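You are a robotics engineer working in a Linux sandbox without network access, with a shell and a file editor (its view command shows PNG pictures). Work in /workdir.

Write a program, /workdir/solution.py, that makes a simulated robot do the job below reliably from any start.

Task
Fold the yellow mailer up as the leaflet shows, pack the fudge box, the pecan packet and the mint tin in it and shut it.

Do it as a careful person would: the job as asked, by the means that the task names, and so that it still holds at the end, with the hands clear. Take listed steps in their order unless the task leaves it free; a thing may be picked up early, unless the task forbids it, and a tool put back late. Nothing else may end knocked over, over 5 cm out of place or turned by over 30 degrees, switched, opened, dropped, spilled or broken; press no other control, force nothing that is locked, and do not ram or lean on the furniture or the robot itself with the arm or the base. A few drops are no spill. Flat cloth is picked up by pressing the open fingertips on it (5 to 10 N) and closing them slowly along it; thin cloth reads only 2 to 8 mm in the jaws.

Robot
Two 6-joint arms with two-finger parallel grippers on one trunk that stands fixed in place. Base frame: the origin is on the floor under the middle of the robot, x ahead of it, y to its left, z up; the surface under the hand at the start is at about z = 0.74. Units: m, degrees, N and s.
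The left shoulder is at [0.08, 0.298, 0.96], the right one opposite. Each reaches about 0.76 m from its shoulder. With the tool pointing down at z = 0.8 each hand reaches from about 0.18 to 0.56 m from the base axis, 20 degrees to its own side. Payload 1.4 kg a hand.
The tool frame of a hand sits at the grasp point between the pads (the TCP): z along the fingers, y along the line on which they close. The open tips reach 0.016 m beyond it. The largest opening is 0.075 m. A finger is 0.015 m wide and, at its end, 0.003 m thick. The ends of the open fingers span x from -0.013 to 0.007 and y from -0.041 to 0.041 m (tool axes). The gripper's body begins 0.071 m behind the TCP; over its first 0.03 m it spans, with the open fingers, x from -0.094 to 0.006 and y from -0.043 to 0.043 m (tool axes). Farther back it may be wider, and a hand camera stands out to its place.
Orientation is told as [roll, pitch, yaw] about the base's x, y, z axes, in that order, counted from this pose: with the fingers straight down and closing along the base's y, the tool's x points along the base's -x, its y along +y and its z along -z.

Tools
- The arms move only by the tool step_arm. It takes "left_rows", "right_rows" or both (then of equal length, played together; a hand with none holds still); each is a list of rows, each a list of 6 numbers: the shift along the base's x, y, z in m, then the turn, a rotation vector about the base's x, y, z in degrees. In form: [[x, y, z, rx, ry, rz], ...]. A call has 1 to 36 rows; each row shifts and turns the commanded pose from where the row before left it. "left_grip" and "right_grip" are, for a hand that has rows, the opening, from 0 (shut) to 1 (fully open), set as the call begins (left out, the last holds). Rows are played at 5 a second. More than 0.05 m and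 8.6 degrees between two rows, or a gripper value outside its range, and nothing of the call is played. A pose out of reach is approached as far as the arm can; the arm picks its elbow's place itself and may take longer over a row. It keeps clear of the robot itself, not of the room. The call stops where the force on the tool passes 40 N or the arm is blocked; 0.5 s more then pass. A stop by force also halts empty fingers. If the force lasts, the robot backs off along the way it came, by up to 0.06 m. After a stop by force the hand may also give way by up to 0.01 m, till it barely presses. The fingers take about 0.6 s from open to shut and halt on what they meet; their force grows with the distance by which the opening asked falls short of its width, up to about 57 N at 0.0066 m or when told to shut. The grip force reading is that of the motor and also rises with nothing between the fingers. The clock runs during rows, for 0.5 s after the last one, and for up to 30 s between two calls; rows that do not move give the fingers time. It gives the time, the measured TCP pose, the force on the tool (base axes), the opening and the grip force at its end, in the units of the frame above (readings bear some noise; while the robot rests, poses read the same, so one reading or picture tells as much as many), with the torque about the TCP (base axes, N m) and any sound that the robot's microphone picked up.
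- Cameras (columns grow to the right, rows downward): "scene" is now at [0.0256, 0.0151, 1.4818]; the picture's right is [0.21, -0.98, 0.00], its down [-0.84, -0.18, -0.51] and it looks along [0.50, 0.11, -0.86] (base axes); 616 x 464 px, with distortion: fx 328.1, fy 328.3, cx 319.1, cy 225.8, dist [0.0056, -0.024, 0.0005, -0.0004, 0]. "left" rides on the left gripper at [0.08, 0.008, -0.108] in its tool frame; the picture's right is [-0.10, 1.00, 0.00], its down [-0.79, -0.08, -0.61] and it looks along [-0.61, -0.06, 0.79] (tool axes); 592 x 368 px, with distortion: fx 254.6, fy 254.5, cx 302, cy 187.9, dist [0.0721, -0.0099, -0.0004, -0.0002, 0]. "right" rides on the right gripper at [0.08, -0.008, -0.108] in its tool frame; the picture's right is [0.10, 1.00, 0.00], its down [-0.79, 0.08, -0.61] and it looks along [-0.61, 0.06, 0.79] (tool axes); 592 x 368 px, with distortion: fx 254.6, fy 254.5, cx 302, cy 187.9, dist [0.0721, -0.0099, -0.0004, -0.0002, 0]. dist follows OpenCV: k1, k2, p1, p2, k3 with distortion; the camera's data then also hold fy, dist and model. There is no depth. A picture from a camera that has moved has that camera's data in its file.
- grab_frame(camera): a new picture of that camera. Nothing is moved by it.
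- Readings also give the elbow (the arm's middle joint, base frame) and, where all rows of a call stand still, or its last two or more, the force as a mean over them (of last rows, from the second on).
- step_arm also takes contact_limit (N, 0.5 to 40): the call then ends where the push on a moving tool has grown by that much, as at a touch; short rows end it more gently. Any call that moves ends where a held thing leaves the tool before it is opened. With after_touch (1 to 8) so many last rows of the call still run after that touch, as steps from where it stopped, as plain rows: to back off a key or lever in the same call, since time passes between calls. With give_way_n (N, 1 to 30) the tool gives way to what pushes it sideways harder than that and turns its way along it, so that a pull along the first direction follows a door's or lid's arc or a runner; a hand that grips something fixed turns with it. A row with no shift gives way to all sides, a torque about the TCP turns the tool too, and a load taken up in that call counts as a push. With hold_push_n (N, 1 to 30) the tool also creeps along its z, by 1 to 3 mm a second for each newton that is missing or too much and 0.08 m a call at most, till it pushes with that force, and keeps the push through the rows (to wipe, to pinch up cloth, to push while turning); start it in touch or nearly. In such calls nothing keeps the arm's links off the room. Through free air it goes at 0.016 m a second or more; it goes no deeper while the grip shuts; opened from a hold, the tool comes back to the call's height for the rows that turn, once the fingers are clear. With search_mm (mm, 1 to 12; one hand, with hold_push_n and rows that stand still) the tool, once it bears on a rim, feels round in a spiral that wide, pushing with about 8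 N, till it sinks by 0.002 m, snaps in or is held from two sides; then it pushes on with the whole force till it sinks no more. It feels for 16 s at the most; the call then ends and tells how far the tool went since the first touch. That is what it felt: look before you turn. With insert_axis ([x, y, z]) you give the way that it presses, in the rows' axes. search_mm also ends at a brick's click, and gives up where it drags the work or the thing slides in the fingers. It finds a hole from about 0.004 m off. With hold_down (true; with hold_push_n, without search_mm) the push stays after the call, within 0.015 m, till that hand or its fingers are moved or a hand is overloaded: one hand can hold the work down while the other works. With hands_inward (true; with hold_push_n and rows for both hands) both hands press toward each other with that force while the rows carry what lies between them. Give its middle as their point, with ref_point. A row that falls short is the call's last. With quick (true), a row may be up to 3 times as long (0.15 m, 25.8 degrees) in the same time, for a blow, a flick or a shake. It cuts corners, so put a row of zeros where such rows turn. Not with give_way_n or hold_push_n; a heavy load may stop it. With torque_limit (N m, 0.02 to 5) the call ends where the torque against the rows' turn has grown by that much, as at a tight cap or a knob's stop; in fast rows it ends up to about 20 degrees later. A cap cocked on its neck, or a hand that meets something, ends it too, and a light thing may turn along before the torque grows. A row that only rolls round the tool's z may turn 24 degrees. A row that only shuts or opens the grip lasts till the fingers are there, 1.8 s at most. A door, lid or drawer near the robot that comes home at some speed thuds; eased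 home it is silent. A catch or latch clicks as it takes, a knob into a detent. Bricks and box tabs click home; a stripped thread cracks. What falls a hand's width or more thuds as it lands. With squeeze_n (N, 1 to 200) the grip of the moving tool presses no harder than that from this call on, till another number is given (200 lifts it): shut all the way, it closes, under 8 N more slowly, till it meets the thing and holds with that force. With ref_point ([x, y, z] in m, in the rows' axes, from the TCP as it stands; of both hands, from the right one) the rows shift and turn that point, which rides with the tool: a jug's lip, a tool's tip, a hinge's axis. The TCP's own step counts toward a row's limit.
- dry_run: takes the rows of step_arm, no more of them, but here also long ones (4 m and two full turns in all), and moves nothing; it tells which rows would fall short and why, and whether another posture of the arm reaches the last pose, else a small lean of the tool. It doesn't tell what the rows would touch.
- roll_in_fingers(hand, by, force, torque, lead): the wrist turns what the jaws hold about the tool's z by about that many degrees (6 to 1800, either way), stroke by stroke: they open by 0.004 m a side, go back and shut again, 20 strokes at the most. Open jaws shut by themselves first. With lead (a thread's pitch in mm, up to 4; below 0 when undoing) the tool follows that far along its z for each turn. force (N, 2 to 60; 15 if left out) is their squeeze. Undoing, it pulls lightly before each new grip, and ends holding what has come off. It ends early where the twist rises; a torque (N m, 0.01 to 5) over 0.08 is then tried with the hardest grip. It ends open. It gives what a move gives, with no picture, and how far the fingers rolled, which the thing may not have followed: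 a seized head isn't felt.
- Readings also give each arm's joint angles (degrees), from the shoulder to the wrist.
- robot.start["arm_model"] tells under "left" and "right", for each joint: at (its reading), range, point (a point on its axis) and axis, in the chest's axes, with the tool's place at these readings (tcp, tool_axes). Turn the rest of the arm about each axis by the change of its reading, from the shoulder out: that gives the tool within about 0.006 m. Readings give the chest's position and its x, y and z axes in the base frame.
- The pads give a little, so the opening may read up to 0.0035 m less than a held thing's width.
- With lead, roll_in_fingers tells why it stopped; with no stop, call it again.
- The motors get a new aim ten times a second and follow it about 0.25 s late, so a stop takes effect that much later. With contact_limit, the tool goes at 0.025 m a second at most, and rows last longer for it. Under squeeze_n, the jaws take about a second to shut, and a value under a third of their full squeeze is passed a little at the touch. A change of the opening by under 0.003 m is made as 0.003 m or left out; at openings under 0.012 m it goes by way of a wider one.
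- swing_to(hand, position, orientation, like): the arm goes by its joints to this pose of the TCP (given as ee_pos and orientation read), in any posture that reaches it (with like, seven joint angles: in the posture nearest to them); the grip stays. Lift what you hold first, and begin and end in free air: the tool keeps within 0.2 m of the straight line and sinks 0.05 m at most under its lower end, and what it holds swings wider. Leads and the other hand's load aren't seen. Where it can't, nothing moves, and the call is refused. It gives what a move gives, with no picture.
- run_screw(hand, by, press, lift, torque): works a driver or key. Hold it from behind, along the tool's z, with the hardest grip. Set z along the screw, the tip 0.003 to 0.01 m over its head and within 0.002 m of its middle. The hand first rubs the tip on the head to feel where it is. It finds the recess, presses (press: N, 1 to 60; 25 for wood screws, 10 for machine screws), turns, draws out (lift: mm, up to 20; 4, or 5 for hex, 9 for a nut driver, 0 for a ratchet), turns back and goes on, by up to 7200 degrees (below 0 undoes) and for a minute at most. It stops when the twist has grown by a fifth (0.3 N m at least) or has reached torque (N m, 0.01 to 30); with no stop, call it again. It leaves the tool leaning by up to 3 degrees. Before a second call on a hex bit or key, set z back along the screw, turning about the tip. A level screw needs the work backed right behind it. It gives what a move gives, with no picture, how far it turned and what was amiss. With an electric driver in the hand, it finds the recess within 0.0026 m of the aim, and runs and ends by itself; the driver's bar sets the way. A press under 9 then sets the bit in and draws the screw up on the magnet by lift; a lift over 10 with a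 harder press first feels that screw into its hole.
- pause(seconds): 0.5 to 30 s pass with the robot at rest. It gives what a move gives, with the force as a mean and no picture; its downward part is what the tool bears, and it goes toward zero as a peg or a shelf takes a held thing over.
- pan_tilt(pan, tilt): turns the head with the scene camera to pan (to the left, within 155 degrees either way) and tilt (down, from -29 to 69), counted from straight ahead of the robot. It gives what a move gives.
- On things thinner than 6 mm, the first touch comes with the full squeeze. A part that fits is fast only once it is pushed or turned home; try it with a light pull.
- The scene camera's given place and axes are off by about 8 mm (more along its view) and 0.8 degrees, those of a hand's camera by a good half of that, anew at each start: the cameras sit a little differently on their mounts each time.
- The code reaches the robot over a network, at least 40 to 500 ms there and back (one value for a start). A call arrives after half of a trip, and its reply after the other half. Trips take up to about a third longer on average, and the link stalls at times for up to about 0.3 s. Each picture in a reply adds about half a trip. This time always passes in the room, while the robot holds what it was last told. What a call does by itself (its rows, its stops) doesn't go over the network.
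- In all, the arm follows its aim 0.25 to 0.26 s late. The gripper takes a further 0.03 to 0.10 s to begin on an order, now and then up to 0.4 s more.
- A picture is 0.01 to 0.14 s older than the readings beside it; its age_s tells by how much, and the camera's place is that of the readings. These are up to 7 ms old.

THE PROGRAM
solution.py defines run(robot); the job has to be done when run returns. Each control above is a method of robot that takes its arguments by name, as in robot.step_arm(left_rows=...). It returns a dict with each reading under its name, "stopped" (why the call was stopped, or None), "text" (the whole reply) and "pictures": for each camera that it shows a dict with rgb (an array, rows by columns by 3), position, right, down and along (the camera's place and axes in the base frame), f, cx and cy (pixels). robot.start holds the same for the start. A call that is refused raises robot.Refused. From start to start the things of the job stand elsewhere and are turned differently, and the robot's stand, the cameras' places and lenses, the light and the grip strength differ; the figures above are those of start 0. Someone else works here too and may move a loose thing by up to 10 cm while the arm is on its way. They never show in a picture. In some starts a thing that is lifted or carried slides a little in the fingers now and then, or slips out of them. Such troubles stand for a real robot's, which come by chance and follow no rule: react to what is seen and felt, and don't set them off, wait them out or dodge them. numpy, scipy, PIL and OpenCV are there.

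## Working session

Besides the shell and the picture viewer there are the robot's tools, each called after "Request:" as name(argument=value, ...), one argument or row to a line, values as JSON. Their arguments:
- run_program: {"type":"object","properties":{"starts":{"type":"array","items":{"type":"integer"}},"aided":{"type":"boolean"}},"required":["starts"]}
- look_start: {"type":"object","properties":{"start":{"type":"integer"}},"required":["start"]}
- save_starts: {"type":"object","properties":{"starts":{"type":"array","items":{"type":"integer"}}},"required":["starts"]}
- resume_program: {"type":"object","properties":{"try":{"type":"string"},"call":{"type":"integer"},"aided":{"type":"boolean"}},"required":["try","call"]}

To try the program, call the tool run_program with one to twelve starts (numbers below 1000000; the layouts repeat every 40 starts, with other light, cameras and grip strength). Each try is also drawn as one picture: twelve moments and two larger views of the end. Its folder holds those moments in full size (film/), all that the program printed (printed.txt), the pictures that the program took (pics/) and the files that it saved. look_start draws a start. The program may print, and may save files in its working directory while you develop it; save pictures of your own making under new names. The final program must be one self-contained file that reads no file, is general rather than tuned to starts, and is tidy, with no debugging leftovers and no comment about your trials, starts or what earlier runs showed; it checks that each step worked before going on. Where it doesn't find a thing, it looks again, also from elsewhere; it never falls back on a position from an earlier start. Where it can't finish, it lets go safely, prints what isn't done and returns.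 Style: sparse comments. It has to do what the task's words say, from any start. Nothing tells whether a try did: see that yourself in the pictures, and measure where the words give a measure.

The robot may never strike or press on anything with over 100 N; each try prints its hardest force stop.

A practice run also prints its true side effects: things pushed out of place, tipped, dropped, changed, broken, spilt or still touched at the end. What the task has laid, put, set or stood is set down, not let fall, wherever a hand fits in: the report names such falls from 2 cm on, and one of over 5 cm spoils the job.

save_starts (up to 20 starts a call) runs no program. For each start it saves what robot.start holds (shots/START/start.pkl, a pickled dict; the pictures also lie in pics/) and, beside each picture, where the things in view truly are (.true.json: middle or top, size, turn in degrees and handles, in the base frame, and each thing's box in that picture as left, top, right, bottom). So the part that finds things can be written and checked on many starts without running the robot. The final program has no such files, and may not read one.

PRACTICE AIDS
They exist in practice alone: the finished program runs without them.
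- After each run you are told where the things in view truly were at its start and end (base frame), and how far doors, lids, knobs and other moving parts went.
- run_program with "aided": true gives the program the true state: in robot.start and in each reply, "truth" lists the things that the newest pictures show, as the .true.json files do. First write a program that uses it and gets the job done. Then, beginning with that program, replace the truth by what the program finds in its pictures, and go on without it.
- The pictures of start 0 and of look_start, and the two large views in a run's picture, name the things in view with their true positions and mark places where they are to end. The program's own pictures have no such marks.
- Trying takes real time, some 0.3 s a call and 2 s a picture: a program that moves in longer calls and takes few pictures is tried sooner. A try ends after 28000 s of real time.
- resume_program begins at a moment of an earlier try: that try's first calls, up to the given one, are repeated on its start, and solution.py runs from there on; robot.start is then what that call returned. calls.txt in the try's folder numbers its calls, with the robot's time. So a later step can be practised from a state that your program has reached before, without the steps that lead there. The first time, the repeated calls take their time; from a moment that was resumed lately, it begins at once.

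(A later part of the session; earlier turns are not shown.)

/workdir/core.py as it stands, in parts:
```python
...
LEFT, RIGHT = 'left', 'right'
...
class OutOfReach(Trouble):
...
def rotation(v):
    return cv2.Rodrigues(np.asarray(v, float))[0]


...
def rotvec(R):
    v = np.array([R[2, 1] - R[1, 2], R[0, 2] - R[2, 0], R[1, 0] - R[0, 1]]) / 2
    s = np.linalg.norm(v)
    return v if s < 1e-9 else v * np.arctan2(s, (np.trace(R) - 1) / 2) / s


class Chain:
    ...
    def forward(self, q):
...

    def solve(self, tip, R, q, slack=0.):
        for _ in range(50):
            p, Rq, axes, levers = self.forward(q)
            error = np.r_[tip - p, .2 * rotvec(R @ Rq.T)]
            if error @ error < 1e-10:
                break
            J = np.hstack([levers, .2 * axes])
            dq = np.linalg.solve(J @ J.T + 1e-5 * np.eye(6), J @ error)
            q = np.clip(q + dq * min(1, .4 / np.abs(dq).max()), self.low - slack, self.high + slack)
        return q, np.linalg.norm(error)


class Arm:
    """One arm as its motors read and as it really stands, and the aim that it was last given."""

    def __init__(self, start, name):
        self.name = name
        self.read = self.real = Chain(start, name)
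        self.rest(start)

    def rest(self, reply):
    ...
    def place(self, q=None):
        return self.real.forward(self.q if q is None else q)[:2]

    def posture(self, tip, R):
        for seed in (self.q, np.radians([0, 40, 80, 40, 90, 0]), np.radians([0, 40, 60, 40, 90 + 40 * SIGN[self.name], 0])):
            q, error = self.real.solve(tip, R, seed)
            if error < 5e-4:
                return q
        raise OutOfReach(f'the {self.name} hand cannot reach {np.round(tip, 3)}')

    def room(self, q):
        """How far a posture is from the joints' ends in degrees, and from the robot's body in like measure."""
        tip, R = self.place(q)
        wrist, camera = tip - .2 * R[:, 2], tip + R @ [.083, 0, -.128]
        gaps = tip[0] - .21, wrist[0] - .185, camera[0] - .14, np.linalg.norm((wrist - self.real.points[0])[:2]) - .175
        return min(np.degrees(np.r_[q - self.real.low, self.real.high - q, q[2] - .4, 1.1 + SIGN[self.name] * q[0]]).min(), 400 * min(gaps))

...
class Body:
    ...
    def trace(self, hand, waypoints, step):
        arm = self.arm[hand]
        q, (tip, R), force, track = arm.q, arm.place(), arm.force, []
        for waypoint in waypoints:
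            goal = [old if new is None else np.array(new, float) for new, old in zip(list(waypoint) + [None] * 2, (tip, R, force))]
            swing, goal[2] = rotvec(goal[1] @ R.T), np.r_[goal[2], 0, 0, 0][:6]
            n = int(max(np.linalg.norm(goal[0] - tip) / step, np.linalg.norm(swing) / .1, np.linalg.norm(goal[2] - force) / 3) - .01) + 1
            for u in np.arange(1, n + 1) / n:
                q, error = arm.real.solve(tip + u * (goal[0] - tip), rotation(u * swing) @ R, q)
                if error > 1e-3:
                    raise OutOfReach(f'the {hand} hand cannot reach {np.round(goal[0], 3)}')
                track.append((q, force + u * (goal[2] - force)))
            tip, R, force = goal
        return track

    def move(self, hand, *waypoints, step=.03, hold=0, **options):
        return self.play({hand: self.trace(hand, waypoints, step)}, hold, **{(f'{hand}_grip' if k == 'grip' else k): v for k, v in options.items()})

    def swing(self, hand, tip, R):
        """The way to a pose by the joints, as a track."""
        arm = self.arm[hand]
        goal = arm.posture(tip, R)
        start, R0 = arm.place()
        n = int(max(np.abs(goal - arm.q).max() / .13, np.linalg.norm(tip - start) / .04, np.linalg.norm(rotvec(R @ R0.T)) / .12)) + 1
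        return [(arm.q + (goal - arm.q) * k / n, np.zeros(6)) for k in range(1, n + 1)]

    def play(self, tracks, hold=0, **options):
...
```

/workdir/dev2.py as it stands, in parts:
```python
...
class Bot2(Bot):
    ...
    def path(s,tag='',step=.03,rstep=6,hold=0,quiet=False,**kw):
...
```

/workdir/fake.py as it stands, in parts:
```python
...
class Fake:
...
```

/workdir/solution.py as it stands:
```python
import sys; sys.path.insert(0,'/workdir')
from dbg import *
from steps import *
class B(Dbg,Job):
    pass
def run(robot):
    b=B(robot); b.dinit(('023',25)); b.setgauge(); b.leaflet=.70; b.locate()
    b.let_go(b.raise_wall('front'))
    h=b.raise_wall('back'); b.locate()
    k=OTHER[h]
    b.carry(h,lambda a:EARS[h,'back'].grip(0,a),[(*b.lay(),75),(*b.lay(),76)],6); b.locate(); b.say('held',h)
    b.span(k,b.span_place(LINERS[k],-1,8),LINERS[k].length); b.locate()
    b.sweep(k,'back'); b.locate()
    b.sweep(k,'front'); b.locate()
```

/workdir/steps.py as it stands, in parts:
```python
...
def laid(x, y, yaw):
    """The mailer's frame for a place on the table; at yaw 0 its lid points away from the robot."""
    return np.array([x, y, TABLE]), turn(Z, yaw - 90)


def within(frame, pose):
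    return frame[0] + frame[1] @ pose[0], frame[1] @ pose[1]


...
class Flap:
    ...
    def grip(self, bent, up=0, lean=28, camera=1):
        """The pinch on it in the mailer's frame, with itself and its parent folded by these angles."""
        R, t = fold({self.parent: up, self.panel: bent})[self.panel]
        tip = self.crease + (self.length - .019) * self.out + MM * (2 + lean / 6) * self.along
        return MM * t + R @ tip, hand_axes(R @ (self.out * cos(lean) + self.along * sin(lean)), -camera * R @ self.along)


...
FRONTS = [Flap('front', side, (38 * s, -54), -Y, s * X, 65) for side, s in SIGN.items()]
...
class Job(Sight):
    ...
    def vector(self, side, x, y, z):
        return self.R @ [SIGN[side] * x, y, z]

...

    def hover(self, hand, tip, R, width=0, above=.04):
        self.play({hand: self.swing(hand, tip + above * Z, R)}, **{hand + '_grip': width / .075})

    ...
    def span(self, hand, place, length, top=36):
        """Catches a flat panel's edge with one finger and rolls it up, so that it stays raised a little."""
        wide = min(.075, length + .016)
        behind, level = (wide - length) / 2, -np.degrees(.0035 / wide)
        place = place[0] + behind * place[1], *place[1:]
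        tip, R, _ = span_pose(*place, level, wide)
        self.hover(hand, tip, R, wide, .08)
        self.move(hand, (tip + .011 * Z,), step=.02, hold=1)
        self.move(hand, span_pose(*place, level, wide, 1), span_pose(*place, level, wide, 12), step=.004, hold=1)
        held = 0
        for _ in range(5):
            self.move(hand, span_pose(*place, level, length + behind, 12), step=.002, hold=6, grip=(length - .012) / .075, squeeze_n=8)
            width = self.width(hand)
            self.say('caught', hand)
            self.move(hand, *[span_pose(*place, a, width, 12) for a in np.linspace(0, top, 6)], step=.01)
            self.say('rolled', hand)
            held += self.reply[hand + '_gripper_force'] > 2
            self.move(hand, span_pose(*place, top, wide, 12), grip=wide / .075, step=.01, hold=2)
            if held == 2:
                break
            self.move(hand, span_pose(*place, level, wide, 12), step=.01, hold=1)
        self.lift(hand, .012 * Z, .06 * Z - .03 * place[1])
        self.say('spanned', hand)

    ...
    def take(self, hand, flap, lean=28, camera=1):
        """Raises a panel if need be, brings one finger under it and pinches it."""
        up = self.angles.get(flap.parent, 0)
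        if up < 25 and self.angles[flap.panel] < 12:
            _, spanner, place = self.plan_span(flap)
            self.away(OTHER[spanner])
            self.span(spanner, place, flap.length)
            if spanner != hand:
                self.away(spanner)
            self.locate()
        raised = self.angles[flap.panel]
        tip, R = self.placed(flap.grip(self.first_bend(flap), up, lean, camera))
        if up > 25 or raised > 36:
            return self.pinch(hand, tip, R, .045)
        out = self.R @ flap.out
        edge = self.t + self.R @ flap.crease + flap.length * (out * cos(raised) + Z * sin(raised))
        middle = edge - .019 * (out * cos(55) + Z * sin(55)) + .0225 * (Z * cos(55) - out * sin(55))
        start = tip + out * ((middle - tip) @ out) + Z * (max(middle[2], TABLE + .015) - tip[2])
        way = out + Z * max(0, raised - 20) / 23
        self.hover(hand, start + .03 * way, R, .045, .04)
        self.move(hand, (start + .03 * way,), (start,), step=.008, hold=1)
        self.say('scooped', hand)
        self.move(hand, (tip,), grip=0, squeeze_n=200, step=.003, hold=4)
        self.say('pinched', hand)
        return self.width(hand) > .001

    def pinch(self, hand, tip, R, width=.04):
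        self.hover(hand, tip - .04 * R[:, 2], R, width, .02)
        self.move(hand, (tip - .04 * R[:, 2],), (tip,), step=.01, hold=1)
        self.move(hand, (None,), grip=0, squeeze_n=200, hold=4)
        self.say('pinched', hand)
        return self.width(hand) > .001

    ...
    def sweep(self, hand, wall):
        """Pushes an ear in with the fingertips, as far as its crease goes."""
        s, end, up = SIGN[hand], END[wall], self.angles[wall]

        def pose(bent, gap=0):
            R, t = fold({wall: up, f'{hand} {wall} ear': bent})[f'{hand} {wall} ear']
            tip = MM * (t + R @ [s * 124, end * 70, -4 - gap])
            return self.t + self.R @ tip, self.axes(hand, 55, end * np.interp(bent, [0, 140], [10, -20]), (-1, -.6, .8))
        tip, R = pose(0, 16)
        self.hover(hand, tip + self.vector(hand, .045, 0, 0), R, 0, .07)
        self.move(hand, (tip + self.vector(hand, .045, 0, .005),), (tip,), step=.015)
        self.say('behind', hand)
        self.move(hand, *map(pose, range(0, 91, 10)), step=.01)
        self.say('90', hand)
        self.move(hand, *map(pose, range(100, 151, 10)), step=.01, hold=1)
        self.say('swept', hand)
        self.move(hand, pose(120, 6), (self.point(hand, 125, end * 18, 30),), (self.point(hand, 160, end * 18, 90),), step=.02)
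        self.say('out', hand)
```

```bash
cd /workdir; python3 - <<'E'
s=open('core.py').read()
a=s.index("    def solve(self"); b=s.index("class Arm:")
s=s[:a]+'''    def solve(self, tip, R, q, slack=0., weight=.2):
        low, high = self.low - slack, self.high + slack
        for _ in range(40):
            p, Rq, axes, levers = self.forward(q)
            error = np.r_[tip - p, weight * rotvec(R @ Rq.T)]
            J = np.hstack([levers, weight * axes])
            pull = J @ error
            J[(q <= low) & (pull < 0) | (q >= high) & (pull > 0)] = 0
            dq = np.linalg.solve(J @ J.T + 1e-5 * np.eye(6), J @ error)
            if error @ error < 1e-10 or np.abs(dq).max() < 1e-5:
                break
            q = np.clip(q + dq * min(1, .4 / np.abs(dq).max()), low, high)
        return q, np.linalg.norm(error)

    def nearly(self, tip, R, q):
        """A posture that reaches the point, with the hand turned a little otherwise where it has to be."""
        exact, error = self.solve(tip, R, q)
        if error > 5e-4:
            exact, error = self.solve(tip, R, q, -.02, .02)
        if error > .005:
            raise OutOfReach(f'a hand cannot reach {np.round(tip, 3)}')
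        return exact


'''+s[b:]
s=s.replace('''                q, error = arm.real.solve(tip + u * (goal[0] - tip), rotation(u * swing) @ R, q)
                if error > 1e-3:
                    raise OutOfReach(f'the {hand} hand cannot reach {np.round(goal[0], 3)}')
''','''                q = arm.real.nearly(tip + u * (goal[0] - tip), rotation(u * swing) @ R, q)
''')
s=s.replace('''    def swing(self, hand, tip, R):
        """The way to a pose by the joints, as a track."""
        arm = self.arm[hand]
        goal = arm.posture(tip, R)
''','''    def swing(self, hand, tip, R, shift=0):
        """The way to a pose, or to a place so far from it, by the joints, as a track."""
        arm = self.arm[hand]
        goal = arm.real.nearly(tip + shift, R, arm.posture(tip, R))
''')
s=s.replace("np.linalg.norm(tip - start) / .04","np.linalg.norm(tip + shift - start) / .04")
open('core.py','w').write(s)
s=open('steps.py').read()
s=s.replace('''    def hover(self, hand, tip, R, width=0, above=.04):
        self.play({hand: self.swing(hand, tip + above * Z, R)}''','''    def hover(self, hand, tip, R, width, shift):
        self.play({hand: self.swing(hand, tip, R, shift)}''')
s=s.replace("self.hover(hand, tip, R, wide, .08)","self.hover(hand, tip, R, wide, .08 * Z)")
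s=s.replace("self.move(hand, (tip + .011 * Z,), step=.02, hold=1)","self.move(hand, (tip + .011 * Z, R), step=.02, hold=1)")
s=s.replace("self.hover(hand, start + .03 * way, R, .045, .04)","self.hover(hand, start, R, .045, .03 * way + .04 * Z)")
s=s.replace("self.move(hand, (start + .03 * way,), (start,)","self.move(hand, (start + .03 * way, R), (start,)")
s=s.replace("self.hover(hand, tip - .04 * R[:, 2], R, width, .02)","self.hover(hand, tip, R, width, .02 * Z - .04 * R[:, 2])")
s=s.replace("self.move(hand, (tip - .04 * R[:, 2],), (tip,)","self.move(hand, (tip - .04 * R[:, 2], R), (tip,)")
s=s.replace("self.hover(hand, tip + self.vector(hand, .045, 0, 0), R, 0, .07)","self.hover(hand, tip, R, 0, self.vector(hand, .045, 0, .07))")
s=s.replace("self.move(hand, (tip + self.vector(hand, .045, 0, .005),), (tip,)","self.move(hand, (tip + self.vector(hand, .045, 0, .005), R), (tip,)")
open('steps.py','w').write(s)
E
time python3 fake.py | grep -v '^\[' | tail
```

```text
lead [ 0.   14.56] [   0.42   -0.06 -145.  ] right front -18 1Traceback (most recent call last):
  File "/workdir/fake.py", line 28, in <module>
    os.chdir('/workdir/tmp'); f=Fake(int(sys.argv[1]) if len(sys.argv)>1 else 0); runpy.run_path('/workdir/solution.py')['run'](f); print('ok t',f.t)
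                                                                                  ~~~~~~~~~~~~~~~~~~~~~~~~~~~~~~~~~~~~~~~~~~~~~^^^
  File "/workdir/solution.py", line 8, in run
    b.let_go(b.raise_wall('front'))
             ~~~~~~~~~~~~^^^^^^^^^
  File "/workdir/steps.py", line 265, in raise_wall
    self.lead(wall)
    ~~~~~~~~~^^^^^^
  File "/workdir/steps.py", line 251, in lead
    self.let_go(hand)
    ~~~~~~~~~~~^^^^^^
  File "/workdir/steps.py", line 255, in let_go
    self.release(hand, .04)
    ~~~~~~~~~~~~^^^^^^^^^^^
  File "/workdir/steps.py", line 83, in release
    self.move(hand, (tip - back * R[:, 2],))
    ~~~~~~~~~^^^^^^^^^^^^^^^^^^^^^^^^^^^^^^^
  File "/workdir/core.py", line 194, in move
    return self.play({hand: self.trace(hand, waypoints, step)}, hold, **{(f'{hand}_grip' if k == 'grip' else k): v for k, v in options.items()})
                            ~~~~~~~~~~^^^^^^^^^^^^^^^^^^^^^^^
  File "/workdir/core.py", line 188, in trace
    q = arm.real.nearly(tip + u * (goal[0] - tip), rotation(u * swing) @ R, q)
  File "/workdir/core.py", line 102, in nearly
    raise OutOfReach(f'a hand cannot reach {np.round(tip, 3)}')
core.OutOfReach: a hand cannot reach [ 0.483 -0.042  0.835]

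real	0m3.665s
user	0m3.826s
sys	0m0.033s
```

```bash
cd /workdir; cat > tmp/chk.py <<'E'
import sys; sys.path.insert(0,'/workdir')
from dbg import *
from steps import *
from fake import Fake
b=Job(Fake(0)); arm=b.arm[RIGHT]
for f in FRONTS:
    tip,R=within(laid(.42,-.06,-145),f.grip(85,0,-18,1))
    try: q=arm.posture(tip,R)
    except OutOfReach: continue
    print(tip,np.degrees(q),arm.room(q))
    for d in(.01,.03,.05):
        for w in(.2,.02):
            q2,e=arm.real.solve(tip-d*R[:,2],R,q,-.02,w); print(d,w,np.degrees(q2).round(),e,np.degrees(rotvec(arm.place(q2)[1]@R.T)).round())
E
python3 tmp/chk.py
```

```text
[ 0.4887 -0.057   0.7872] [ 31.5434  66.0411  42.427   75.4002 108.2663  86.3733] 12.599761076267248
0.01 0.2 [ 32.  66.  40.  78. 108.  87.] 2.032097838342397e-06 [ 0. -0.  0.]
0.01 0.02 [ 32.  66.  40.  78. 108.  87.] 7.986894268609474e-06 [ 0. -0.  0.]
0.03 0.2 [ 33.  67.  34.  83. 108.  87.] 1.3762439628028893e-06 [ 0. -0.  0.]
0.03 0.02 [ 33.  67.  34.  83. 108.  87.] 8.266986294678489e-06 [ 0. -0.  0.]
0.05 0.2 [ 33.  70.  25.  87. 108.  88.] 0.0023473876051530286 [ 2. -3.  0.]
0.05 0.02 [ 33.  67.  30.  87. 108.  88.] 0.005131675795711735 [ 0. -1.  0.]
[0.4463 0.0036 0.7872] [ 36.1977  66.0716  42.3805  76.1547  71.8995 -88.7474] 11.84526242094656
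0.01 0.2 [ 36.  66.  40.  79.  72. -89.] 2.1768726586998614e-06 [ 0. -0. -0.]
0.01 0.02 [ 36.  66.  40.  79.  72. -89.] 8.405590914392877e-06 [ 0. -0. -0.]
0.03 0.2 [ 35.  67.  33.  84.  72. -90.] 1.6349232427542924e-06 [ 0. -0. -0.]
0.03 0.02 [ 35.  67.  34.  84.  72. -90.] 9.353861404087554e-06 [ 0. -0. -0.]
0.05 0.2 [ 34.  66.  31.  87.  72. -90.] 0.0030951947927141976 [ 0. -1. -0.]
0.05 0.02 [ 34.  66.  31.  87.  72. -90.] 0.007094947133152818 [ 1. -1. -0.]
```

```bash
cd /workdir; python3 - <<'E'
s=open('core.py').read()
s=s.replace('''            pull = J @ error
            J[(q <= low) & (pull < 0) | (q >= high) & (pull > 0)] = 0
            dq = np.linalg.solve(J @ J.T + 1e-5 * np.eye(6), J @ error)
''','''            for _ in range(3):
                dq = np.linalg.solve(J @ J.T + 1e-5 * np.eye(6), J @ error)
                stuck = (q <= low) & (dq < 0) | (q >= high) & (dq > 0)
                if not stuck.any():
                    break
                J[stuck] = 0
''')
open('core.py','w').write(s)
E
python3 tmp/chk.py | grep 0.05; time python3 fake.py | grep -v '^\[' | tail
```

```text
[ 0.4887 -0.057   0.7872] [ 31.5434  66.0411  42.427   75.4002 108.2663  86.3733] 12.599761076267248
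0.05 0.2 [ 33.  67.  30.  87. 108.  88.] 0.002272744146230092 [ 0. -0.  0.]
0.05 0.02 [ 33.  67.  30.  87. 108.  88.] 0.0002706831468089007 [ 0. -1.  0.]
0.05 0.2 [ 34.  66.  31.  87.  72. -90.] 0.0030951947927141976 [ 0. -1. -0.]
0.05 0.02 [ 34.  66.  31.  87.  72. -90.] 0.00036765529800501985 [ 1. -1. -0.]
lead [ 0.   14.56] [   0.42   -0.06 -145.  ] right front -18 1
lead [0.   4.71] [  0.39   0.06 -35.  ] left front 18 -1
ok t 197.20000000000002
real	0m4.593s
user	0m4.754s
sys	0m0.046s
```

Request:
resume_program(
  try="023_start0",
  call=25,
  aided=true,
)

```text
start 0: the program crashed; ended at 262 s after 83 calls; force stops 0; side effects: care box right back ear is still touched; picture: runs/042_start0/film.png
truly, at the start (base frame, m): yellow mailer middle [0.4, 0.108, 0.741], turned -89.0 degrees; fudge box middle [0.301, 0.407, 0.749], turned -158.0 degrees; yellow mailer inside top [0.404, 0.108, 0.743], turned -89.0 degrees; pecan packet middle [0.553, 0.327, 0.748], turned -106.0 degrees; mint tin middle [0.438, -0.321, 0.748], turned 178.0 degrees; yellow mailer right front ear middle [0.317, -0.007, 0.741], turned to -0.0 degrees (shut 90.0, open 0.0); yellow mailer left front ear middle [0.313, 0.22, 0.741], turned to -0.0 degrees (shut 90.0, open 0.0); yellow mailer right outer wall middle [0.402, -0.018, 0.741], turned to -0.0 degrees (shut 90.0, open 0.0); yellow mailer front wall middle [0.314, 0.106, 0.741], turned to 0.0 degrees (shut 90.0, open 0.0); yellow mailer right wall top middle [0.403, -0.054, 0.741], turned to 0.0 degrees (shut 90.0, open 0.0); yellow mailer left wall top middle [0.398, 0.27, 0.741], turned to 0.0 degrees (shut 90.0, open 0.0); yellow mailer right inner wall middle [0.403, -0.089, 0.741], turned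 to 0.0 degrees (shut 90.0, open 0.0); yellow mailer left inner wall middle [0.397, 0.305, 0.741], turned to 0.0 degrees (shut 90.0, open 0.0); yellow mailer left outer wall middle [0.398, 0.234, 0.741], turned to -0.0 degrees (shut 90.0, open 0.0); yellow mailer left back ear middle [0.483, 0.223, 0.741], turned to 0.0 degrees (shut 90.0, open 0.0); yellow mailer right back ear middle [0.487, -0.004, 0.741], turned to 0.0 degrees (shut 90.0, open 0.0)
truly, at the end (base frame, m): yellow mailer middle [0.427, 0.021, 0.742], turned -113.0 degrees; fudge box middle [0.301, 0.407, 0.749], turned -158.0 degrees; yellow mailer inside top [0.431, 0.019, 0.743], turned -113.0 degrees; pecan packet middle [0.553, 0.327, 0.748], turned -106.0 degrees; mint tin middle [0.397, -0.369, 0.748], turned 173.0 degrees; yellow mailer right back ear middle [0.443, -0.11, 0.77], turned to -7.3 degrees (shut 90.0, open 0.0); yellow mailer right lid wing middle [0.468, -0.113, 0.853], turned to 1.1 degrees (shut 90.0, open 0.0); yellow mailer right outer wall middle [0.377, -0.095, 0.742], turned to 0.7 degrees (shut 90.0, open 0.0); yellow mailer right wall top middle [0.363, -0.128, 0.742], turned to 1.0 degrees (shut 90.0, open 0.0); yellow mailer left inner wall middle [0.504, 0.201, 0.75], turned to 16.3 degrees (shut 90.0, open 0.0); yellow mailer right inner wall middle [0.349, -0.16, 0.743], turned to 0.2 degrees (shut 90.0, open 0.0); yellow mailer left wall top middle [0.491, 0.17, 0.742], turned to -0.5 degrees (shut 90.0, open 0.0); yellow mailer left front ear middle [0.412, 0.151, 0.771], turned to -1.1 degrees (shut 90.0, open 0.0); yellow mailer left outer wall middle [0.477, 0.137, 0.742], turned to -0.6 degrees (shut 90.0, open 0.0); yellow mailer back wall middle [0.486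, -0.005, 0.773], turned to 71.8 degrees (shut 90.0, open 0.0); yellow mailer right front ear middle [0.322, -0.058, 0.771], turned to -1.3 degrees (shut 90.0, open 0.0)
truly, parts that move: yellow mailer right front ear turns from 90 (shut) to 0 (open) degrees: -0 at the start, -11.5 to 20.2 on the way, -1.3 at the end; yellow mailer left front ear turns from 90 (shut) to 0 (open) degrees: -0 at the start, -5.3 to -0 on the way, -1.1 at the end; yellow mailer right outer wall turns from 90 (shut) to 0 (open) degrees: -0 at the start, -0 to 2.6 on the way, 0.7 at the end; yellow mailer front wall turns from 90 (shut) to 0 (open) degrees: 0 at the start, 0 to 140.3 on the way, 70.3 at the end; yellow mailer right wall top turns from 90 (shut) to 0 (open) degrees: 0 at the start, -0.1 to 5.3 on the way, 1 at the end; yellow mailer left wall top turns from 90 (shut) to 0 (open) degrees: 0 at the start, -3.7 to 1.7 on the way, -0.5 at the end; yellow mailer right inner wall turns from 90 (shut) to 0 (open) degrees: 0 at the start, -0.1 to 0.2 on the way, 0.2 at the end; yellow mailer left inner wall turns from 90 (shut) to 0 (open) degrees: 0 at the start, -0.3 to 43.8 on the way, 16.3 at the end
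1] e[7 -3 -5] F[0 0 0] w2.0/57  | M[0.391, 0.061, 0.742] y-128 t0 F=72 rfe=-1 lbe=1 rbe=52 rw=1 
[88] top r[114 18 30] e[5 10 -5] F[2 -2 10] w2.3/57  | M[0.395, 0.038, 0.745] y-84 t2 F=70 B=140 rfe=-1 lbe=-5 rbe=-6 ro=1 rt=1 rw=1 
[89] back r[119 70 41] e[1 -7 -6] F[-1 -2 2] w2.0/57  | M[0.424, 0.01, 0.742] y-106 t0 F=70 B=77 rfe=-1 lbe=-1 rbe=-14 rt=1 rw=1 
[92] held r[126 68 36] e[-6 10 -1] F[2 1 6] w2.0/57  | M[0.427, 0.019, 0.742] y-114 t0 F=70 B=72 rfe=-1 lbe=-1 rbe=-8 rt=1 rw=1 
[96] caught l[-198 -29 6] e[4 2 -6] F[1 0 14] w51.1/2  | M[0.426, 0.02, 0.742] y-113 t0 B=72 lfe=-1 lbe=-1 rbe=-8 rt=1 rw=1 
[97] rolled l[-186 -28 22] e[6 1 -5] F[-2 -1 13] w49.9/0  | M[0.426, 0.02, 0.742] y-113 t0 B=72 lfe=-1 lbe=-1 rbe=-8 rt=1 rw=1 
[100] caught l[-201 -29 5] e[7 2 -5] F[-4 -1 16] w60.8/9  | M[0.427, 0.02, 0.742] y-113 t0 B=72 lfe=-1 lbe=-1 rbe=-8 rt=1 rw=1 
[101] rolled l[-189 -28 27] e[6 1 -7] F[-2 -2 14] w60.8/8  | M[0.427, 0.02, 0.742] y-113 t0 B=72 lfe=-1 lbe=-1 rbe=-8 lt=2 li=38 rt=1 rw=1 
[104] caught l[-200 -29 5] e[7 2 -5] F[-3 1 14] w61.6/9  | M[0.427, 0.021, 0.742] y-113 t0 B=72 lfe=-1 lbe=-1 rbe=-8 lt=-4 li=9 rt=1 rw=1 
[105] rolled l[-189 -28 26] e[5 1 -6] F[-2 -2 14] w61.6/8  | M[0.427, 0.021, 0.742] y-113 t0 B=72 lfe=-1 lbe=-1 rbe=-7 lt=1 li=44 rt=1 rw=1 
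[107] spanned l[-227 -26 93] e[1 -2 -2] F[0 0 0] w74.9/0  | M[0.427, 0.021, 0.742] y-113 t0 B=72 lfe=-1 rfe=-1 rbe=-7 li=16 rt=1 rw=1 
Traceback (most recent call last):
  File "solution.py", line 13, in run
    b.sweep(k,'back'); b.locate()
    ~~~~~~~^^^^^^^^^^
  File "/workdir/steps.py", line 288, in sweep
    self.hover(hand, tip, R, 0, self.vector(hand, .045, 0, .07))
    ~~~~~~~~~~^^^^^^^^^^^^^^^^^^^^^^^^^^^^^^^^^^^^^^^^^^^^^^^^^^
  File "/workdir/steps.py", line 73, in hover
    self.play({hand: self.swing(hand, tip, R, shift)}, **{hand + '_grip': width / .075})
                     ~~~~~~~~~~^^^^^^^^^^^^^^^^^^^^^
  File "/workdir/core.py", line 202, in swing
    goal = arm.real.nearly(tip + shift, R, arm.posture(tip, R))
                                           ~~~~~~~~~~~^^^^^^^^
  File "/workdir/core.py", line 136, in posture
    raise OutOfReach(f'the {self.name} hand cannot reach {np.round(tip, 3)}')
core.OutOfReach: the left hand cannot reach [0.555 0.118 0.75 ]
```

```bash
cd /workdir; head -28 runs/042_start0/printed.txt | cut -c1-200
```

```text
lead [ 0.   14.56] [   0.42   -0.06 -145.  ] right front -18 1
[31] caught l[-42 -90 4] e[4 6 -4] F[0 -4 21] w63.2/18  | M[0.399, 0.108, 0.742] y-89 t0 
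[32] rolled l[-42 -80 27] e[4 6 -5] F[-1 -2 14] w61.6/5  | M[0.4, 0.108, 0.741] y-89 t0 F=39 
[35] caught l[-43 -91 5] e[5 7 -4] F[0 -3 22] w60.8/7  | M[0.399, 0.108, 0.742] y-89 t0 F=10 
[36] rolled l[-44 -81 27] e[6 7 -5] F[1 -2 14] w60.8/7  | M[0.399, 0.108, 0.741] y-89 t0 F=49 
[38] spanned l[-43 -117 90] e[1 0 1] F[0 1 -1] w74.9/0  | M[0.399, 0.108, 0.742] y-89 t0 F=19 
[42] scooped r[-37 -89 21] e[0 3 -2] F[2 -1 0] w44.9/0  | M[0.399, 0.108, 0.742] y-89 t0 F=19 
[43] pinched r[-45 -73 47] e[8 -8 -8] F[0 0 0] w2.7/57  | M[0.409, 0.114, 0.744] y-90 t2 F=49 B=2 
[45] let go r[-41 -60 56] e[4 2 -9] F[1 1 2] w2.7/57  | M[0.412, -0.067, 0.746] y123 t2 F=85 lbe=2 lo=2 
[53] pinched l[115 -72 35] e[2 0 -2] F[1 1 1] w2.0/57  | M[0.401, -0.083, 0.742] y121 t0 F=42 rfe=20 
[54] top l[114 -15 28] e[5 -13 -3] F[2 2 10] w2.3/56  | M[0.384, -0.052, 0.744] y81 t1 F=140 lfe=-5 rfe=-6 rbe=1 lo=-2 ro=1 rw=1 
[55] back l[121 -57 36] e[-1 -2 -1] F[1 -1 0] w2.0/56  | M[0.411, 0.043, 0.742] y115 t0 F=81 lfe=-1 rfe=-11 rbe=1 rw=1 
[55] let go l[121 -57 36] e[-1 -2 -1] F[1 -1 0] w2.0/56  | M[0.411, 0.043, 0.742] y115 t0 F=81 lfe=-1 rfe=-11 rbe=1 rw=1 
lead [ 0.  -7.6] [  0.39   0.06 -35.  ] left front -18 1
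[63] pinched l[-35 -56 46] e[-2 -6 1] F[0 0 4] w2.3/57  | M[0.405, 0.041, 0.742] y115 t0 F=78 lfe=-1 rfe=-1 lbe=1 rbe=1 
[64] let go l[-36 -61 46] e[-1 3 1] F[0 2 0] w2.3/57  | M[0.381, 0.053, 0.742] y-127 t1 F=84 lfe=-1 rfe=-1 lbe=1 rbe=1 
[74] caught l[117 80 8] e[-7 2 -8] F[2 1 15] w51.9/6  | M[0.379, 0.05, 0.742] y-127 t0 F=72 rfe=-1 lbe=1 rbe=1 rw=1 
[75] rolled l[109 80 22] e[-7 2 -4] F[2 -2 15] w46.0/6  | M[0.38, 0.052, 0.742] y-127 t0 F=72 rfe=-1 lbe=1 rbe=41 rw=1 
[78] caught l[119 81 8] e[-9 1 -8] F[4 2 15] w46.8/7  | M[0.379, 0.051, 0.742] y-127 t0 F=72 rfe=-1 lbe=1 rbe=5 rw=1 
[79] rolled l[111 80 23] e[-10 2 -7] F[3 -1 12] w42.5/12  | M[0.379, 0.051, 0.742] y-127 t0 F=72 rfe=-1 lbe=1 rbe=47 rw=1 
[81] spanned l[153 81 90] e[-5 -1 -1] F[0 0 0] w64.7/0  | M[0.379, 0.051, 0.742] y-127 t0 F=72 rfe=-1 lbe=1 rbe=19 rw=1 
[85] scooped r[109 91 18] e[0 -2 -3] F[2 -1 2] w44.5/0  | M[0.38, 0.053, 0.741] y-127 t0 F=72 rfe=-1 lbe=1 rbe=19 rw=1 
[86] pinched r[100 91 31] e[7 -3 -5] F[0 0 0] w2.0/57  | M[0.391, 0.061, 0.742] y-128 t0 F=72 rfe=-1 lbe=1 rbe=52 rw=1 
[88] top r[114 18 30] e[5 10 -5] F[2 -2 10] w2.3/57  | M[0.395, 0.038, 0.745] y-84 t2 F=70 B=140 rfe=-1 lbe=-5 rbe=-6 ro=1 rt=1 rw=1 
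[89] back r[119 70 41] e[1 -7 -6] F[-1 -2 2] w2.0/57  | M[0.424, 0.01, 0.742] y-106 t0 F=70 B=77 rfe=-1 lbe=-1 rbe=-14 rt=1 rw=1 
[92] held r[126 68 36] e[-6 10 -1] F[2 1 6] w2.0/57  | M[0.427, 0.019, 0.742] y-114 t0 F=70 B=72 rfe=-1 lbe=-1 rbe=-8 rt=1 rw=1 
[96] caught l[-198 -29 6] e[4 2 -6] F[1 0 14] w51.1/2  | M[0.426, 0.02, 0.742] y-113 t0 B=72 lfe=-1 lbe=-1 rbe=-8 rt=1 rw=1 
[97] rolled l[-186 -28 22] e[6 1 -5] F[-2 -1 13] w49.9/0  | M[0.426, 0.02, 0.742] y-113 t0 B=72 lfe=-1 lbe=-1 rbe=-8 rt=1 rw=1 
```

View /workdir/runs/042_start0/film.png

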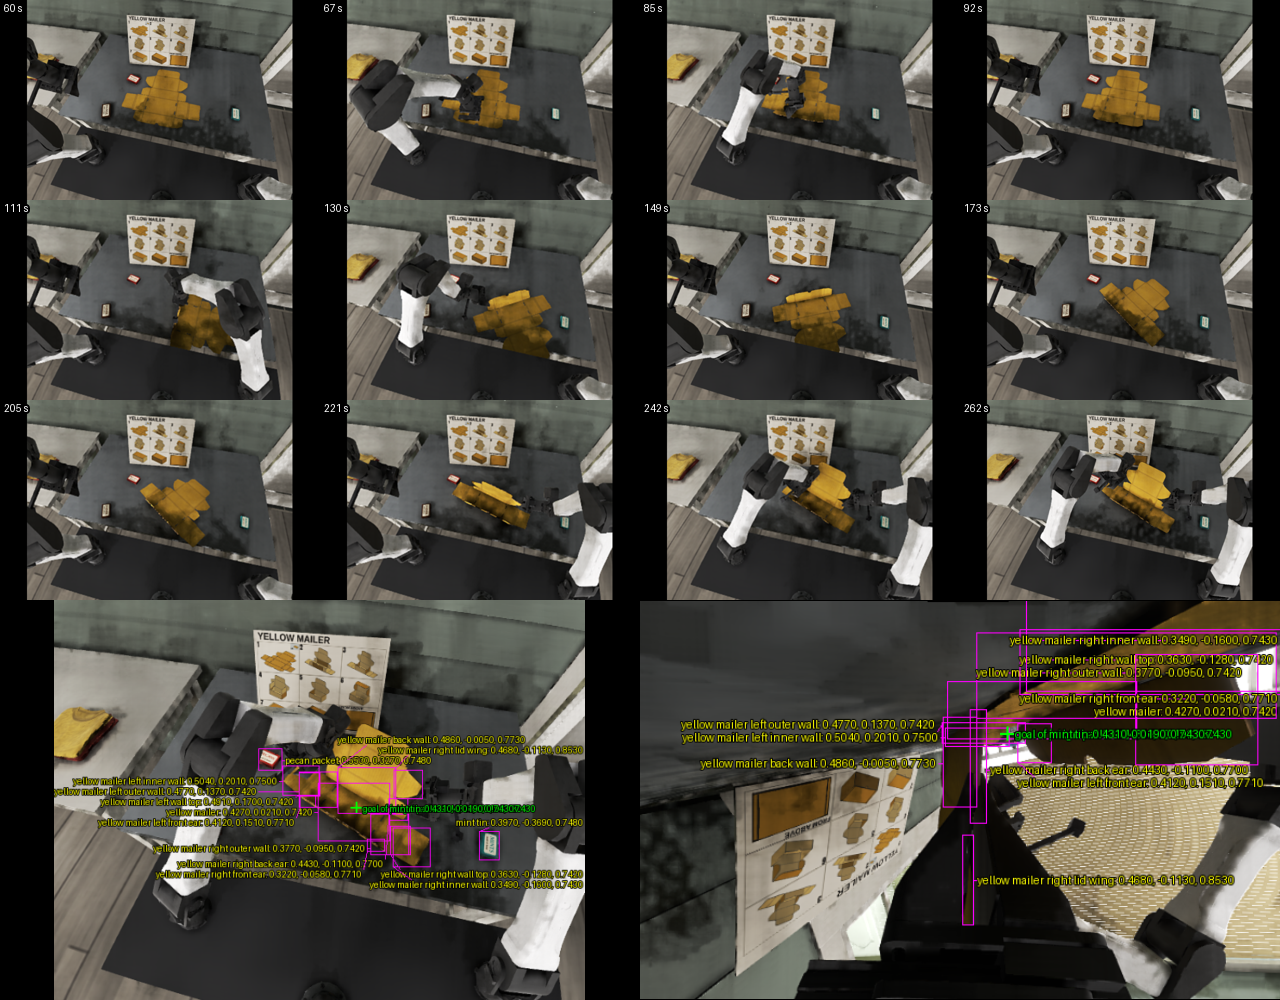

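```bash
cd /workdir; ls; wc -l *.py; cat core.py
```

```text
__pycache__
core.py
dbg.py
dev.py
dev2.py
fake.py
geo.py
kin.py
model.py
mont.py
old
pics
runs
see.py
shots
sight.py
solution.py
start0
steps.py
tmp
vis0.py
  239 core.py
   56 dbg.py
  114 dev.py
   90 dev2.py
   28 fake.py
   43 geo.py
   37 kin.py
   54 model.py
   15 mont.py
  197 see.py
  116 sight.py
   14 solution.py
  296 steps.py
   22 vis0.py
 1321 total
import re

import cv2
import numpy as np
from scipy.spatial.transform import Rotation

LEFT, RIGHT = 'left', 'right'
HANDS = (LEFT, RIGHT)
OTHER = {LEFT: RIGHT, RIGHT: LEFT}
SIGN = {LEFT: -1, RIGHT: 1}
X, Y, Z = np.eye(3)
DOWN = np.diag([-1., 1., -1.])
TIP = np.array([-.002, 0, .016])
JOINTS = [0, 1, 3, 4, 5, 6]
FRICTION = np.radians([.28, 1.05, .82, .7, .7, .75])
STIFFNESS = np.array([80, 80, 80, 10, 10, 10.])


class Trouble(Exception):
    pass


class OutOfReach(Trouble):
    pass


def cos(deg):
    return np.cos(np.radians(deg))


def sin(deg):
    return np.sin(np.radians(deg))


def wrap(deg, period=360):
    return (deg + period / 2) % period - period / 2


def unit(v):
    return np.asarray(v, float) / np.linalg.norm(v)


def rotation(v):
    return cv2.Rodrigues(np.asarray(v, float))[0]


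def turn(axis, deg):
    return rotation(np.radians(deg) * np.asarray(axis, float))


def rotvec(R):
    v = np.array([R[2, 1] - R[1, 2], R[0, 2] - R[2, 0], R[1, 0] - R[0, 1]]) / 2
    s = np.linalg.norm(v)
    return v if s < 1e-9 else v * np.arctan2(s, (np.trace(R) - 1) / 2) / s


class Chain:
    """An arm's kinematics; error holds its joints' offsets and the shift and turn of its shoulder."""

    def __init__(self, start, name, error=np.zeros(12)):
        model = start['arm_model'][name]
        chest = np.array(start['chest axes']).T
        C, shoulder = rotation(error[9:]) @ chest, np.array(model['point'][0])
        origin = start['chest position'] + chest @ shoulder + error[6:9]
        self.q0 = np.radians(np.array(model['at'])[JOINTS]) - error[:6]
        self.low, self.high = np.radians(np.array(model['range'])[JOINTS]).T
        self.points = (np.array(model['point'])[JOINTS] - shoulder) @ C.T + origin
        self.axes = [unit(C @ a) for a in np.array(model['axis'])[JOINTS]]
        self.R0 = Rotation.from_matrix(C @ np.array(model['tool_axes']).T).as_matrix()
        self.tip0 = C @ (model['tcp'] - shoulder) + origin + self.R0 @ TIP

    def forward(self, q):
        R, t, axes, points = np.eye(3), np.zeros(3), [], []
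        for axis, point, angle in zip(self.axes, self.points, q - self.q0):
            axes.append(R @ axis)
            points.append(R @ point + t)
            R = R @ rotation(axis * angle)
            t = points[-1] - R @ point
        tip = R @ self.tip0 + t
        return tip, R @ self.R0, np.array(axes), np.cross(axes, tip - points)

    def solve(self, tip, R, q, slack=0., weight=.2):
        low, high = self.low - slack, self.high + slack
        for _ in range(40):
            p, Rq, axes, levers = self.forward(q)
            error = np.r_[tip - p, weight * rotvec(R @ Rq.T)]
            J = np.hstack([levers, weight * axes])
            for _ in range(3):
                dq = np.linalg.solve(J @ J.T + 1e-5 * np.eye(6), J @ error)
                stuck = (q <= low) & (dq < 0) | (q >= high) & (dq > 0)
                if not stuck.any():
                    break
                J[stuck] = 0
            if error @ error < 1e-10 or np.abs(dq).max() < 1e-5:
                break
            q = np.clip(q + dq * min(1, .4 / np.abs(dq).max()), low, high)
        return q, np.linalg.norm(error)

    def nearly(self, tip, R, q):
        """A posture that reaches the point, with the hand turned a little otherwise where it has to be."""
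        exact, error = self.solve(tip, R, q)
        if error > 5e-4:
            exact, error = self.solve(tip, R, q, -.02, .02)
        if error > .005:
            raise OutOfReach(f'a hand cannot reach {np.round(tip, 3)}')
        return exact


class Arm:
    """One arm as its motors read and as it really stands, and the aim that it was last given."""

    def __init__(self, start, name):
        self.name = name
        self.read = self.real = Chain(start, name)
        self.rest(start)

    def rest(self, reply):
        self.command, self.q, self.drag, self.force = self.pose(reply), self.joints(reply), np.zeros(6), np.zeros(6)

    def pose(self, reply):
        R = Rotation.from_euler('xyz', reply[self.name + '_orientation'], degrees=True).as_matrix() @ DOWN
        return np.array(reply[self.name + '_ee_pos']), R

    def joints(self, reply):
        p, R = self.pose(reply)
        return self.read.solve(p + R @ TIP, R, np.radians(np.array(reply[self.name + '_joint angles'])[JOINTS]), .1)[0]

    def place(self, q=None):
        return self.real.forward(self.q if q is None else q)[:2]

    def posture(self, tip, R):
        for seed in (self.q, np.radians([0, 40, 80, 40, 90, 0]), np.radians([0, 40, 60, 40, 90 + 40 * SIGN[self.name], 0])):
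            q, error = self.real.solve(tip, R, seed)
            if error < 5e-4:
                return q
        raise OutOfReach(f'the {self.name} hand cannot reach {np.round(tip, 3)}')

    def room(self, q):
        """How far a posture is from the joints' ends in degrees, and from the robot's body in like measure."""
        tip, R = self.place(q)
        wrist, camera = tip - .2 * R[:, 2], tip + R @ [.083, 0, -.128]
        gaps = tip[0] - .21, wrist[0] - .185, camera[0] - .14, np.linalg.norm((wrist - self.real.points[0])[:2]) - .175
        return min(np.degrees(np.r_[q - self.real.low, self.real.high - q, q[2] - .4, 1.1 + SIGN[self.name] * q[0]]).min(), 400 * min(gaps))

    def margin(self, poses):
        try:
            q, least = self.posture(*poses[0][:2]), 90
        except OutOfReach:
            return -1
        for pose in poses:
            q, error = self.real.solve(*pose[:2], q)
            least = min(least, self.room(q) if error < 5e-4 else -1)
        return least

    def aim(self, q, drag, force):
        """The TCP command that holds posture q against the joints' friction and pushes with this force."""
        axes, levers = self.real.forward(q)[2:]
        q = q + FRICTION * drag + np.hstack([levers, axes]) @ force / STIFFNESS
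        tip, R = self.read.forward(np.clip(q, self.read.low + .002, self.read.high - .002))[:2]
        return tip - R @ TIP, R


class Body:
    """Moves the fingertips along waypoints (tip, axes, force); None keeps what was."""

    def __init__(self, robot):
        self.robot = robot
        self.reply = robot.start
        self.arm = {h: Arm(robot.start, h) for h in HANDS}

    def call(self, name, **args):
        reply = getattr(self.robot, name)(**args)
        self.reply = {**self.reply, **reply}
        return self.reply

    def felt(self, hand):
        arm = self.arm[hand]
        return arm.place(arm.joints(self.reply))

    def tip(self, hand):
        return self.felt(hand)[0]

    def trace(self, hand, waypoints, step):
        arm = self.arm[hand]
        q, (tip, R), force, track = arm.q, arm.place(), arm.force, []
        for waypoint in waypoints:
            goal = [old if new is None else np.array(new, float) for new, old in zip(list(waypoint) + [None] * 2, (tip, R, force))]
            swing, goal[2] = rotvec(goal[1] @ R.T), np.r_[goal[2], 0, 0, 0][:6]
            n = int(max(np.linalg.norm(goal[0] - tip) / step, np.linalg.norm(swing) / .1, np.linalg.norm(goal[2] - force) / 3) - .01) + 1
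            for u in np.arange(1, n + 1) / n:
                q = arm.real.nearly(tip + u * (goal[0] - tip), rotation(u * swing) @ R, q)
                track.append((q, force + u * (goal[2] - force)))
            tip, R, force = goal
        return track

    def move(self, hand, *waypoints, step=.03, hold=0, **options):
        return self.play({hand: self.trace(hand, waypoints, step)}, hold, **{(f'{hand}_grip' if k == 'grip' else k): v for k, v in options.items()})

    def swing(self, hand, tip, R, shift=0):
        """The way to a pose, or to a place so far from it, by the joints, as a track."""
        arm = self.arm[hand]
        goal = arm.real.nearly(tip + shift, R, arm.posture(tip, R))
        start, R0 = arm.place()
        n = int(max(np.abs(goal - arm.q).max() / .13, np.linalg.norm(tip + shift - start) / .04, np.linalg.norm(rotvec(R @ R0.T)) / .12)) + 1
        return [(arm.q + (goal - arm.q) * k / n, np.zeros(6)) for k in range(1, n + 1)]

    def play(self, tracks, hold=0, **options):
        length = max(map(len, tracks.values())) + hold
        states = {h: [(self.arm[h].q, self.arm[h].drag, self.arm[h].force, self.arm[h].command)] for h in tracks}
        for i in range(length):
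            new = {}
            for h, track in tracks.items():
                q, force = track[min(i, len(track) - 1)]
                last = states[h][-1]
                drag = np.clip(last[1] + (q - last[0]) / np.radians(.15), -1, 1)
                p, R = self.arm[h].aim(q, drag, force)
                new[h] = q, drag, force, p - last[3][0], rotvec(R @ last[3][1].T)
            parts = int(max(max(np.linalg.norm(s[3]) / .049, np.linalg.norm(s[4]) / .146) for s in new.values())) + 1
            for h, (q, drag, force, shift, swing) in new.items():
                for _ in range(parts):
                    p, R = states[h][-1][3]
                    states[h].append((q, drag, force, (p + shift / parts, rotation(swing / parts) @ R)))
        count = len(next(iter(states.values()))) - 1
        for first in range(0, count, 36):
            last = min(first + 36, count)
            for h, track in states.items():
                poses = [s[3] for s in track[first:last + 1]]
                options[h + '_rows'] = [np.r_[b[0] - a[0], np.degrees(rotvec(b[1] @ a[1].T))].tolist() for a, b in zip(poses, poses[1:])]
                arm = self.arm[h]
                arm.q, arm.drag, arm.force, arm.command = track[last]
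            self.call('step_arm', **options)
            short = 'out of reach' in self.reply['text']
            if short or self.reply['stopped']:
                for h in tracks:
                    self.arm[h].rest(self.reply)
                if short or 'contact_limit' not in options:
                    raise Trouble(self.reply['stopped'] or 'a move fell short')
                break
        return self.reply
```

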